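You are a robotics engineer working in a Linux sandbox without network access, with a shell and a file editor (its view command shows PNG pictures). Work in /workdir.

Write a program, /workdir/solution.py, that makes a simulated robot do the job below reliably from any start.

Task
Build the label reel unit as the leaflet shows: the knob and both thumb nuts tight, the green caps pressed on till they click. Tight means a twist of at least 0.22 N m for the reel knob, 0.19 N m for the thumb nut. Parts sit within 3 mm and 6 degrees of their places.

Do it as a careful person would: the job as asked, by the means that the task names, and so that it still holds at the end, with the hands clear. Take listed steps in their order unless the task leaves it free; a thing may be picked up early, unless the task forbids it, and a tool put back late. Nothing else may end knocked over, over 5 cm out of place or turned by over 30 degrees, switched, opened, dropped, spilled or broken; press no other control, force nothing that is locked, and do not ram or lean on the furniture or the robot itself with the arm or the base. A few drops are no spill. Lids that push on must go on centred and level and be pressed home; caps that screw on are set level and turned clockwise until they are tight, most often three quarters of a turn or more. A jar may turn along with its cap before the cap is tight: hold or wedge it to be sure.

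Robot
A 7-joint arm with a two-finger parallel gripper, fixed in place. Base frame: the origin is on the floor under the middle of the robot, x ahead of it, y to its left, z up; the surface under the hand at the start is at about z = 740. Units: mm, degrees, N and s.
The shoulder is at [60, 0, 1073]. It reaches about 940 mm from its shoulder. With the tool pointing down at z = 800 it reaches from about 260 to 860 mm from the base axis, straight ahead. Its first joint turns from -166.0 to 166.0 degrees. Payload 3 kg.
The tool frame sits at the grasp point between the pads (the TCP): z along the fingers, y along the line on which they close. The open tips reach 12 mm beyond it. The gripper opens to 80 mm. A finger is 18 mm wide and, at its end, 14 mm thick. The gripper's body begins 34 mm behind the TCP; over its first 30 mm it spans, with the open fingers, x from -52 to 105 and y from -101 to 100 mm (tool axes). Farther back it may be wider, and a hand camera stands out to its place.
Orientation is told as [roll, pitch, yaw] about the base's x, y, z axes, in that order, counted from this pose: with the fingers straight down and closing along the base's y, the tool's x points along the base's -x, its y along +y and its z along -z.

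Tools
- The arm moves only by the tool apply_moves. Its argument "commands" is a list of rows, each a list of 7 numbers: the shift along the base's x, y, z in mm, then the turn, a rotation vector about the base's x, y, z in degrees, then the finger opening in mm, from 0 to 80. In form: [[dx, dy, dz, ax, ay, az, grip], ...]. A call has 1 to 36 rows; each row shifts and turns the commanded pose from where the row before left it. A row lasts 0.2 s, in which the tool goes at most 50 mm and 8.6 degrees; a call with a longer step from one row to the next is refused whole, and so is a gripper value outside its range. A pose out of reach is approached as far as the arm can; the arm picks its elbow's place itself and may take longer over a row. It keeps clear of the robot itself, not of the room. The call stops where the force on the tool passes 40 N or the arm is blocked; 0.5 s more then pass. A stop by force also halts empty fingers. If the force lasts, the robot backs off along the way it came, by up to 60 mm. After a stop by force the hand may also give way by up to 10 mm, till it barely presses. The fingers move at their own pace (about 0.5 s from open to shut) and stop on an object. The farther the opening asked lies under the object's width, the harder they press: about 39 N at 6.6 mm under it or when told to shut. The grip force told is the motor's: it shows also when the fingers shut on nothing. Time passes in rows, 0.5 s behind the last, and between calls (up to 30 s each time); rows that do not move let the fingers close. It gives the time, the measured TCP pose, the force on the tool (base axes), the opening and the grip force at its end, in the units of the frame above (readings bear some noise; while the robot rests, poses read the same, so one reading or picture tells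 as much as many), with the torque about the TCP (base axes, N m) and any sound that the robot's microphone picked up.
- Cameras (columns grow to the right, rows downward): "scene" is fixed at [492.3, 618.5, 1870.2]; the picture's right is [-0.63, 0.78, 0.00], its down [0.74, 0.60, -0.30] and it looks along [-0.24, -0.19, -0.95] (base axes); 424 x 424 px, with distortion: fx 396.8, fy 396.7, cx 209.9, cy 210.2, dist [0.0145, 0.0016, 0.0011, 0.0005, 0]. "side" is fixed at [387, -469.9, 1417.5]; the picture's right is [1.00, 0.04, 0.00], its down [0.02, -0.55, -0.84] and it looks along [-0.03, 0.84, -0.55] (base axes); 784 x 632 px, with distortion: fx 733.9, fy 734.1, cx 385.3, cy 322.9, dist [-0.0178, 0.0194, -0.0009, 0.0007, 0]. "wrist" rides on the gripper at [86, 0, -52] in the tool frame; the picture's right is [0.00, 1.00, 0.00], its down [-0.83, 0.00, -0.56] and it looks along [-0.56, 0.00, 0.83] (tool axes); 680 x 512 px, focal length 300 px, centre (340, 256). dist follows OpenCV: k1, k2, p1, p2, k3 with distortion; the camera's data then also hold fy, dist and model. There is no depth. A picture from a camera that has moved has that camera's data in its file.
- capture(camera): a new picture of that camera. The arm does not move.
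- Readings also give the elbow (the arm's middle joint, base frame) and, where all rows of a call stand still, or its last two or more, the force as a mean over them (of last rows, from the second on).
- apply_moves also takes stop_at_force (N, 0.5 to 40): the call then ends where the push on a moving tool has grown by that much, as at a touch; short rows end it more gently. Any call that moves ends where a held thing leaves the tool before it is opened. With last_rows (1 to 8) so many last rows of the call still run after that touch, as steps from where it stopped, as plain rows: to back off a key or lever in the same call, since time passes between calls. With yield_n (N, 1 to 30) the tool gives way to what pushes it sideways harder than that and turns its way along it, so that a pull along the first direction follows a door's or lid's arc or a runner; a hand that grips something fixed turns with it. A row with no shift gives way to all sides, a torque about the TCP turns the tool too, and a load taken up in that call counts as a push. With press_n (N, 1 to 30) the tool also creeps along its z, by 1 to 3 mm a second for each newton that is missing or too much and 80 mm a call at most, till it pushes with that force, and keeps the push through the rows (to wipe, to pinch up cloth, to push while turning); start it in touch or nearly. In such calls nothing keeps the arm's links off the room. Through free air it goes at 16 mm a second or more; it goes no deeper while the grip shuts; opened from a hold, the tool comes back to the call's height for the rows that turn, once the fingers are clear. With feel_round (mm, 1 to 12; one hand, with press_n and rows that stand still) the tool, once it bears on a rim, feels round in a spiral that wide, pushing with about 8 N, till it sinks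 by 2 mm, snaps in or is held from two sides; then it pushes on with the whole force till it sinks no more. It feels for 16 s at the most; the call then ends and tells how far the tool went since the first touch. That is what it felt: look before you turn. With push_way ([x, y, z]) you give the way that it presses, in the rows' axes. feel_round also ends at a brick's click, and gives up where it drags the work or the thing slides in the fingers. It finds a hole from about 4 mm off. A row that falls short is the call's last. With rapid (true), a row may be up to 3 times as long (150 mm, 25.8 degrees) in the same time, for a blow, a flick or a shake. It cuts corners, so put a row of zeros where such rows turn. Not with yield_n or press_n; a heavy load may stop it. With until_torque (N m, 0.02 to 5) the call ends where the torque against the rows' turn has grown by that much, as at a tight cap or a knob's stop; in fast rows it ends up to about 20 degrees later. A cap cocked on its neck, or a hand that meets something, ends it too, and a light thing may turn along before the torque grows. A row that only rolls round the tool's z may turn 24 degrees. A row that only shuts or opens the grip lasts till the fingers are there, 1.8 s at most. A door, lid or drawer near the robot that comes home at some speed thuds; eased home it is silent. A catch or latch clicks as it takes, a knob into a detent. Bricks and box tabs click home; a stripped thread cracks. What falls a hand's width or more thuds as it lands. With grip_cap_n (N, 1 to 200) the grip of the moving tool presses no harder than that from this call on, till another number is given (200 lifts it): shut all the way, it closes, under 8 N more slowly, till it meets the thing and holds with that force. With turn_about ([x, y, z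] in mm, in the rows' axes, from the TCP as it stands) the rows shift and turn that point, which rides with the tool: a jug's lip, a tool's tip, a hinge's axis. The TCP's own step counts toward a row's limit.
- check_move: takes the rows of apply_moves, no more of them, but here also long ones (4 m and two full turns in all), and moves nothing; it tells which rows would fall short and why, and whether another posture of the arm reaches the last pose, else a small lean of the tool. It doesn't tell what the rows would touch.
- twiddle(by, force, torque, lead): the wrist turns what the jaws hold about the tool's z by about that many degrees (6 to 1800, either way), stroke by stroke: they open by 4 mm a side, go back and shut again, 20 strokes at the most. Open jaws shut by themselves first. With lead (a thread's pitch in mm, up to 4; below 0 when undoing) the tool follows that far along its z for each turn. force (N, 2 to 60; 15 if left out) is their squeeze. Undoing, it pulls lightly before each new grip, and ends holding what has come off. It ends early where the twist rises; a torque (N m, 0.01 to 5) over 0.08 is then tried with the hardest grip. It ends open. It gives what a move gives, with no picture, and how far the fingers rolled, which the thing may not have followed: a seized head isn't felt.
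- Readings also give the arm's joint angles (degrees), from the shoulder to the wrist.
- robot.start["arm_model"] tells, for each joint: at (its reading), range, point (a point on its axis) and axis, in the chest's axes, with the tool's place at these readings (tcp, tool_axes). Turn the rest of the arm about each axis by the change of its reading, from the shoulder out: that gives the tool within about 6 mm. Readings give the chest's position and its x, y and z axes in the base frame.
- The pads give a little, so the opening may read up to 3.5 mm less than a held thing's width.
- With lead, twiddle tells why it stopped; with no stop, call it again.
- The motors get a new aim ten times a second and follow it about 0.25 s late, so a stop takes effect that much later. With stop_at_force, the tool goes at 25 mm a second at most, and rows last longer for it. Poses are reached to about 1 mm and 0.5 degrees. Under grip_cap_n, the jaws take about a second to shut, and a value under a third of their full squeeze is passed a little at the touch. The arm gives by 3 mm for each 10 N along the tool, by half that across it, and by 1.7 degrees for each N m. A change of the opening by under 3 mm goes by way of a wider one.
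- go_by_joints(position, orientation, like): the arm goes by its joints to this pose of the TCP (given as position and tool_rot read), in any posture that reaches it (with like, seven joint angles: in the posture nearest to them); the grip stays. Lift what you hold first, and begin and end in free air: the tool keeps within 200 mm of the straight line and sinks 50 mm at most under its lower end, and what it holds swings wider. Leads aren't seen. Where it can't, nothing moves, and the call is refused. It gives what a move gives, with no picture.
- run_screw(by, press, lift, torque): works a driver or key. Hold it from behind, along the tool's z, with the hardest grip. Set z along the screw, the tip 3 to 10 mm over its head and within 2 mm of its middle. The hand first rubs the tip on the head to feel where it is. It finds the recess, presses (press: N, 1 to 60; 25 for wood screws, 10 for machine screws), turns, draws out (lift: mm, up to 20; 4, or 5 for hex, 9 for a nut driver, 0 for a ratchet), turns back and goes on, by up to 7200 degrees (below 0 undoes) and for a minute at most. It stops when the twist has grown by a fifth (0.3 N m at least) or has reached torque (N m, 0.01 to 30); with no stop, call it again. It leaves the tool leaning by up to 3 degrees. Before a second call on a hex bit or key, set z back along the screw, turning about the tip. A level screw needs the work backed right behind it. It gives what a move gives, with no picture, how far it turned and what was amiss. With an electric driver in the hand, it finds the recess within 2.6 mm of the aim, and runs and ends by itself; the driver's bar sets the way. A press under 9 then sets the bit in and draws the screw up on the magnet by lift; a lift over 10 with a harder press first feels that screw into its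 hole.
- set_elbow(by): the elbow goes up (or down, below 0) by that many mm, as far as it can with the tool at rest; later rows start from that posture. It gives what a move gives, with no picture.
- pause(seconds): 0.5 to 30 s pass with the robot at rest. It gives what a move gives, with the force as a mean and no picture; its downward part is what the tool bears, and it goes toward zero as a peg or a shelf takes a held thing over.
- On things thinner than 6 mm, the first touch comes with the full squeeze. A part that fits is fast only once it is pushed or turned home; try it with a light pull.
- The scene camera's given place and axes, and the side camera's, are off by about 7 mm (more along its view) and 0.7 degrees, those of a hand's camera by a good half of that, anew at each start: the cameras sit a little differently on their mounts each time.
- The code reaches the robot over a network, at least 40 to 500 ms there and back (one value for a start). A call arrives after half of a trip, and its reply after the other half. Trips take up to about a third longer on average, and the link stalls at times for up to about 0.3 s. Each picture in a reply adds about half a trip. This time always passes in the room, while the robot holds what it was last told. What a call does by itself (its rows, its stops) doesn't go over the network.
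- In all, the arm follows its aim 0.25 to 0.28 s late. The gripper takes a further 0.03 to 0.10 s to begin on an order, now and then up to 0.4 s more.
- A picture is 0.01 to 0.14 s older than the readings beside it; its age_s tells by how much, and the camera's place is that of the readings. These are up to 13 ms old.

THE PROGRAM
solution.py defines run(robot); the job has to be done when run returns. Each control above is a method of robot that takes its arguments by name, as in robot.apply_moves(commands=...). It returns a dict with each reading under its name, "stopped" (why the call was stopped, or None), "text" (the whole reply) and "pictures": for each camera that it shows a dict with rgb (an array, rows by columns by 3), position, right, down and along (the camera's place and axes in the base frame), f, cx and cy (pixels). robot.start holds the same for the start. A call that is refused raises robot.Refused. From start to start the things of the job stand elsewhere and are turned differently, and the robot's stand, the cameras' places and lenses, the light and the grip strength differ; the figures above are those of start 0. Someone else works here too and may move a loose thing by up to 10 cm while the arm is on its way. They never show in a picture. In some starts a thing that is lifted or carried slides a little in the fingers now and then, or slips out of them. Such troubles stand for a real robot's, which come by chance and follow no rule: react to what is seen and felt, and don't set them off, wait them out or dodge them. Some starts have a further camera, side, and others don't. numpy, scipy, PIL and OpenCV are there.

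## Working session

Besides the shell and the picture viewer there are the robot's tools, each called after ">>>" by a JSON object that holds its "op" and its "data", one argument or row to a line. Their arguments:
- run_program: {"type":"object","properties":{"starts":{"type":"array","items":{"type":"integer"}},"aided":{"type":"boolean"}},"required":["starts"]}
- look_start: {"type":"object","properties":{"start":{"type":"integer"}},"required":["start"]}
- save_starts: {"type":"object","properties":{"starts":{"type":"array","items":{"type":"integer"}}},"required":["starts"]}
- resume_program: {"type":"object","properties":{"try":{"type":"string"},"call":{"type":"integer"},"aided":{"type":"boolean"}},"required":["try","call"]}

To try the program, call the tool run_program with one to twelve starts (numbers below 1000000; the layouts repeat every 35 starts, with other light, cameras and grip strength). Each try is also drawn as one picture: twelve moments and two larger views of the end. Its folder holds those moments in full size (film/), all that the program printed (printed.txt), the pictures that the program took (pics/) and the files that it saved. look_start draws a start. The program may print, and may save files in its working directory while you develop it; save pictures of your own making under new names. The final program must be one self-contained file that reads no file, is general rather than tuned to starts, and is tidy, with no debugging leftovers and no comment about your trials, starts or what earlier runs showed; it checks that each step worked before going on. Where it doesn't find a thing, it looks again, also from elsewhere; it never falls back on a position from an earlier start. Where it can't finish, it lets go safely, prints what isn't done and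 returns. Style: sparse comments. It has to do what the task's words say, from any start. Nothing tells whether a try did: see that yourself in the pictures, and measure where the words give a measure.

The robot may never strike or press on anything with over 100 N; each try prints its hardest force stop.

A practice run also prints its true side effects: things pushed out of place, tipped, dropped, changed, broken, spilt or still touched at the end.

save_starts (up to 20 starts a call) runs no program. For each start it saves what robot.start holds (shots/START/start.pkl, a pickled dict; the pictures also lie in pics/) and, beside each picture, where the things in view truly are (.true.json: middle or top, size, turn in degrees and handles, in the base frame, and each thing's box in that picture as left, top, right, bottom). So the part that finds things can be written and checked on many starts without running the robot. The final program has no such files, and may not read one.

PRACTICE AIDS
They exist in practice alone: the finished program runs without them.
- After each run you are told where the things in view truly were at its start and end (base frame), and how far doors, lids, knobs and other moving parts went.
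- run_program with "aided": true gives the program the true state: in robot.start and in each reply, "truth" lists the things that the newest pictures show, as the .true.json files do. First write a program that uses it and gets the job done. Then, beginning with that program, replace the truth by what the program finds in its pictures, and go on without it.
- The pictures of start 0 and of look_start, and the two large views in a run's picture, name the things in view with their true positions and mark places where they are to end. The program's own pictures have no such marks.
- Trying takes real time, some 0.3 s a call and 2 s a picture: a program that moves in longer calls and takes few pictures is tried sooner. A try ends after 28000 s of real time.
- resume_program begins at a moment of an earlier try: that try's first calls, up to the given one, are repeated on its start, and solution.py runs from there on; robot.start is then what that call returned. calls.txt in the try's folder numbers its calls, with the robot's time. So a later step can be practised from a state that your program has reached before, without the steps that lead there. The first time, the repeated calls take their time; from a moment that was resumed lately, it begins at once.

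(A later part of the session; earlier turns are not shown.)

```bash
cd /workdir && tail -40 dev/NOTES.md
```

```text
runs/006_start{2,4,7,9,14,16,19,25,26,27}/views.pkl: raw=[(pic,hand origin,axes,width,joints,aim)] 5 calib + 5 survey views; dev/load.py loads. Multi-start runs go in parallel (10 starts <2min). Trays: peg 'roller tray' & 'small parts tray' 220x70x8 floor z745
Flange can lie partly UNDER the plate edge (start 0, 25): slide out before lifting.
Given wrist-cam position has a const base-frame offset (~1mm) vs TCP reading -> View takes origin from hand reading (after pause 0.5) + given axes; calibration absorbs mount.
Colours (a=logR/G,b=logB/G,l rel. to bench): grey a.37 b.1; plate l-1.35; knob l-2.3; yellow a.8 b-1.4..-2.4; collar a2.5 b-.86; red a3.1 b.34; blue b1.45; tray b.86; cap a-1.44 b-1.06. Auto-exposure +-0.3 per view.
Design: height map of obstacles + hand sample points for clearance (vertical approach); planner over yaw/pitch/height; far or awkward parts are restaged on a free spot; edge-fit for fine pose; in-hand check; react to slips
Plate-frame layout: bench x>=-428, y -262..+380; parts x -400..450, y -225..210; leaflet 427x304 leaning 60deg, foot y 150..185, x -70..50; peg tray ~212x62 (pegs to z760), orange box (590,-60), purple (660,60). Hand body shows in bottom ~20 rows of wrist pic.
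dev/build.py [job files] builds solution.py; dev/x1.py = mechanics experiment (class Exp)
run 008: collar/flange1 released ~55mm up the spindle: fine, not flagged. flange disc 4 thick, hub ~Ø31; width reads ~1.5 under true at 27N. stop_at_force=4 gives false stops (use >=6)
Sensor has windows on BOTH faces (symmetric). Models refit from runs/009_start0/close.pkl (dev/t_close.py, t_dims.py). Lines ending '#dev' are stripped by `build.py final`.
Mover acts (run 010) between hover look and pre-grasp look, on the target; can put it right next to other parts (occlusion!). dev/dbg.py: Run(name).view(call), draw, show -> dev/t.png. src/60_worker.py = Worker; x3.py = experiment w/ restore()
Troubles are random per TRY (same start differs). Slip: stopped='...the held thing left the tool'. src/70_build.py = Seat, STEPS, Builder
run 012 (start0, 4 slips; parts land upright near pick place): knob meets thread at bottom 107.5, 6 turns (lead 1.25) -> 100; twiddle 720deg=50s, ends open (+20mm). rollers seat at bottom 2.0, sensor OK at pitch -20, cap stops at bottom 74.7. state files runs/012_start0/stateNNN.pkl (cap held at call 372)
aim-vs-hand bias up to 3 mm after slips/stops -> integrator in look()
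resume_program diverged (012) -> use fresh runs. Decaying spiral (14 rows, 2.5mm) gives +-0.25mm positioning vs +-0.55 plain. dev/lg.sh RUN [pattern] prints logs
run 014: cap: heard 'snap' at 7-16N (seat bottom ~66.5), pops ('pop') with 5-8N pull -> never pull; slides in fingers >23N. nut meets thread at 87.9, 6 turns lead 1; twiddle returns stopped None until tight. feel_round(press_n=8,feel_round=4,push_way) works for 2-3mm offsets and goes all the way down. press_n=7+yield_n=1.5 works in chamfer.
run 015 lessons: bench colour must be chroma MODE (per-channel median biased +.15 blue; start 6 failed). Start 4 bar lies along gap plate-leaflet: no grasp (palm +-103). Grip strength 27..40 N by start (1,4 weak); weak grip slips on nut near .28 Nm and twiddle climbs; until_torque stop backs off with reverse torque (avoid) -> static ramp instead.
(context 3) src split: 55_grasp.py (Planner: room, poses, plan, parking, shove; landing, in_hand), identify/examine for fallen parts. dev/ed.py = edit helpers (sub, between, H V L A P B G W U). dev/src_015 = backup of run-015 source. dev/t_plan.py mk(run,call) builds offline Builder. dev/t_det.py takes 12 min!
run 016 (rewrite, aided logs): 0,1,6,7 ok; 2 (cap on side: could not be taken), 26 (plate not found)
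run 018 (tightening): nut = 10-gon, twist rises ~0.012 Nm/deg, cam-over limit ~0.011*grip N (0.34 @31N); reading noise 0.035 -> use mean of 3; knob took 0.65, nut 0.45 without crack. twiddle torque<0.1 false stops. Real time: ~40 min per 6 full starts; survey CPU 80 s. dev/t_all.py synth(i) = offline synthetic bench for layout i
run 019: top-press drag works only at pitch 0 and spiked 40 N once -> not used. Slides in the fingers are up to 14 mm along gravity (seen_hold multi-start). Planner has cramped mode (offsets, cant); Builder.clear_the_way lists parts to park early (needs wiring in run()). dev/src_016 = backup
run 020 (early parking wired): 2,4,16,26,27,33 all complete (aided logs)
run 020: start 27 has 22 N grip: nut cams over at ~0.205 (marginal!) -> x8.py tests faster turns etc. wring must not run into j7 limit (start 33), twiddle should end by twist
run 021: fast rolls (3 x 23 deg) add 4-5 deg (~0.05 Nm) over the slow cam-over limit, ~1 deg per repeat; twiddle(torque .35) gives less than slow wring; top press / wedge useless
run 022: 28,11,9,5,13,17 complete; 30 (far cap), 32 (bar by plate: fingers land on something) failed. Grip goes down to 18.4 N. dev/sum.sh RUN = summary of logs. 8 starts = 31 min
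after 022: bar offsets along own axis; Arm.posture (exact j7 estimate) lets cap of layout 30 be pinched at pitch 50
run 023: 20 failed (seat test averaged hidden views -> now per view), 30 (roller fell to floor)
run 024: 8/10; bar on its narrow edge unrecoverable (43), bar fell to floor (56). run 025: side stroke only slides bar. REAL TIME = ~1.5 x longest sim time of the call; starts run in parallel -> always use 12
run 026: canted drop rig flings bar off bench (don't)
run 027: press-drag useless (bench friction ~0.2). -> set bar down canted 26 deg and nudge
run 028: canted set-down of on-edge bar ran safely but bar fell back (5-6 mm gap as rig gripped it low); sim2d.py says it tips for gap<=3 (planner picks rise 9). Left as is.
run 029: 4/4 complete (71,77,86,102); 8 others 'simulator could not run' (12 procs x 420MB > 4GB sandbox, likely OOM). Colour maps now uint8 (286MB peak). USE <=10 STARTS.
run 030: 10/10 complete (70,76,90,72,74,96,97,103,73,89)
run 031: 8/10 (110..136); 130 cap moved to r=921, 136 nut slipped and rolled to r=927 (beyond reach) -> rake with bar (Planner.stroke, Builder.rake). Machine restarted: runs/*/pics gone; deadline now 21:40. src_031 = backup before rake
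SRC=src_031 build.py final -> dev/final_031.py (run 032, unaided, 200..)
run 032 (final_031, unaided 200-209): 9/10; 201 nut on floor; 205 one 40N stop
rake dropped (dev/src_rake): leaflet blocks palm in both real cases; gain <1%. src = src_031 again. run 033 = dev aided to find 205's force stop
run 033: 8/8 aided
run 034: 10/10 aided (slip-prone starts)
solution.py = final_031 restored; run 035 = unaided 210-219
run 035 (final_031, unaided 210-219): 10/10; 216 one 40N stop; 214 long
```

```bash
cd /workdir && for d in runs/032_* runs/035_*; do echo "$d: $(tr '\n' '|' < $d/printed.txt | cut -c1-250)"; done; sed -n 1636,1650p solution.py; sed -n 1725,1800p solution.py
```

```text
runs/032_start200: 
runs/032_start201: Stopped: the thumb nut is nowhere to be seen. Not done: thumb nut, thumb nut|
runs/032_start202: 
runs/032_start203: 
runs/032_start204: 
runs/032_start205: 
runs/032_start206: 
runs/032_start207: 
runs/032_start208: 
runs/032_start209: 
runs/035_start210: 
runs/035_start211: 
runs/035_start212: 
runs/035_start213: 
runs/035_start214: 
runs/035_start215: 
runs/035_start216: 
runs/035_start217: 
runs/035_start218: 
runs/035_start219: 
    *(Seat(GUIDE, place, 2.5, SHAFT_TOP, 6.0) for place in GUIDE_SHAFTS),
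    *(Seat(CAP, place, 67.5, SHAFT_TOP) for place in GUIDE_SHAFTS),
    Seat(BAR, np.mean(POSTS, axis=0), POST_TOP, STUD_TOP),
    *(Seat(NUT, place, 88.0, STUD_TOP) for place in POSTS),
)
# The threaded parts: their pitch, their height when home, and the twists in N m that they need and are given.
Thread = collections.namedtuple("Thread", "lead home needed given")
THREADS = {KNOB: Thread(1.25, 99.5, 0.22, 0.33), NUT: Thread(1.0, 82.0, 0.19, 0.29)}


class Builder(Worker):
    """Puts the parts in their places."""

    def point(self, seat, height):
        return self.bench.plate.outward([*seat.place, height])
            fits = [fit_edges(kind, self.frame(seat, start), views, np.diag([0.1, 0.1, 2.0, 0, 0, 0])[:3], (3, 2, 1.5))
                    for start in (heights[scores.argmax()], seat.height)]
            frame, share = max(fits, key=lambda fit: fit[1])
            height = self.bench.plate.inward(frame.origin)[2]
            colour = np.interp(height, heights, scores)
            if colour > 0.08 and share + colour > 0.85:
                return height
        return None

    def reach_round(self, seat, part, height, roll=None):
        """Brings the open fingers round the part that sits on its shaft at this height."""
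        arm, kind = self.arm, seat.kind
        held = Frame(kind.hold * UP, FINGERS_DOWN)
        if roll is None:
            way = self.approach(seat, held, self.bench.relief(part))
            if way is None:
                raise Trouble(f"the hand cannot get at the {kind.name}")
            pose = pose_for(held, self.point(seat, height if kind is CAP else max(height, way[1])), way[0])
        else:
            pose = pose_for(held, self.point(seat, height), arm.azimuth(self.point(seat, 0)) + roll)
        part.frame, arm.grip = self.frame(seat, height), min(kind.width([0, 1, 0]) + 14, 80)
        self.travel(raised(pose, pose[2] + 25))
        arm.shift(-25 * UP, 4, stop_at_force=7)
        for _ in range(2):
            if np.linalg.norm(pose[:3] - arm.hand.origin) > 0.9:
                arm.ease_to(Frame(arm.aim.origin + np.clip(pose[:3] - arm.hand.origin, -3, 3), arm.aim.axes))
        return held

    def clicked(self):
        return self.arm.sounds.rfind("snap") > self.arm.sounds.rfind("pop")

    def press_home(self, seat):
        """Presses the held part down; a cap, till it clicks."""
        if seat.kind is not CAP:
            self.arm.press(8, feel_round=3)
        for force in (10, 14, 18, 22) if seat.kind is CAP else ():
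            if not self.clicked():
                self.arm.press(force)

    def wring(self, thread):
        """Turns the part on, a little at a time, measuring its twist; tells whether it is tight."""
        arm, felt, means = self.arm, [], [0.0]
        start, opening = arm.aim, arm.grip
        arm.squeeze()
        while len(felt) < 34 and max(means) < thread.given:
            arm.spin(2.0)
            felt.append(arm.reply["moment"][2])
            means.append(sum(felt[-3:]) / 3)
        arm.set_grip(opening)
        if not 0.15 < max(means) < thread.given or np.argmax(means) > len(means) - 7:
            return max(means) >= thread.given
        # A weak grip slides round the knurl; quick turns then take the part further than slow ones.
        for _ in range(5):
            self.move([start])
            arm.squeeze()
            arm.spin(23.0, 3)
            arm.set_grip(opening)
        return max(means) > thread.needed

    def tighten(self, seat, part, height):
        """Screws the part down from where it sits on its thread, and proves its twist."""
        arm, thread = self.arm, THREADS[seat.kind]
        for attempt in range(6):
            self.reach_round(seat, part, height, 0)
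            arm.set_grip(arm.grip, grip_cap_n=200)
            turns = 360 * (height - thread.home) / thread.lead + 720
            while turns > 90:
                reply = arm.twiddle(min(turns, 1440), thread.lead)
                turns = 0 if reply["stopped"] else turns - max(reply["fingers rolled"], 360)
            arm.shift(30 * UP, 10)
            height = self.height_seen(seat)
            if height is None:
                raise Trouble(f"the {seat.kind.name} is not on its thread")
            if height < thread.home + 1.5:
                arm.raise_elbow()
                self.reach_round(seat, part, thread.home, 50 + 10 * attempt)
```

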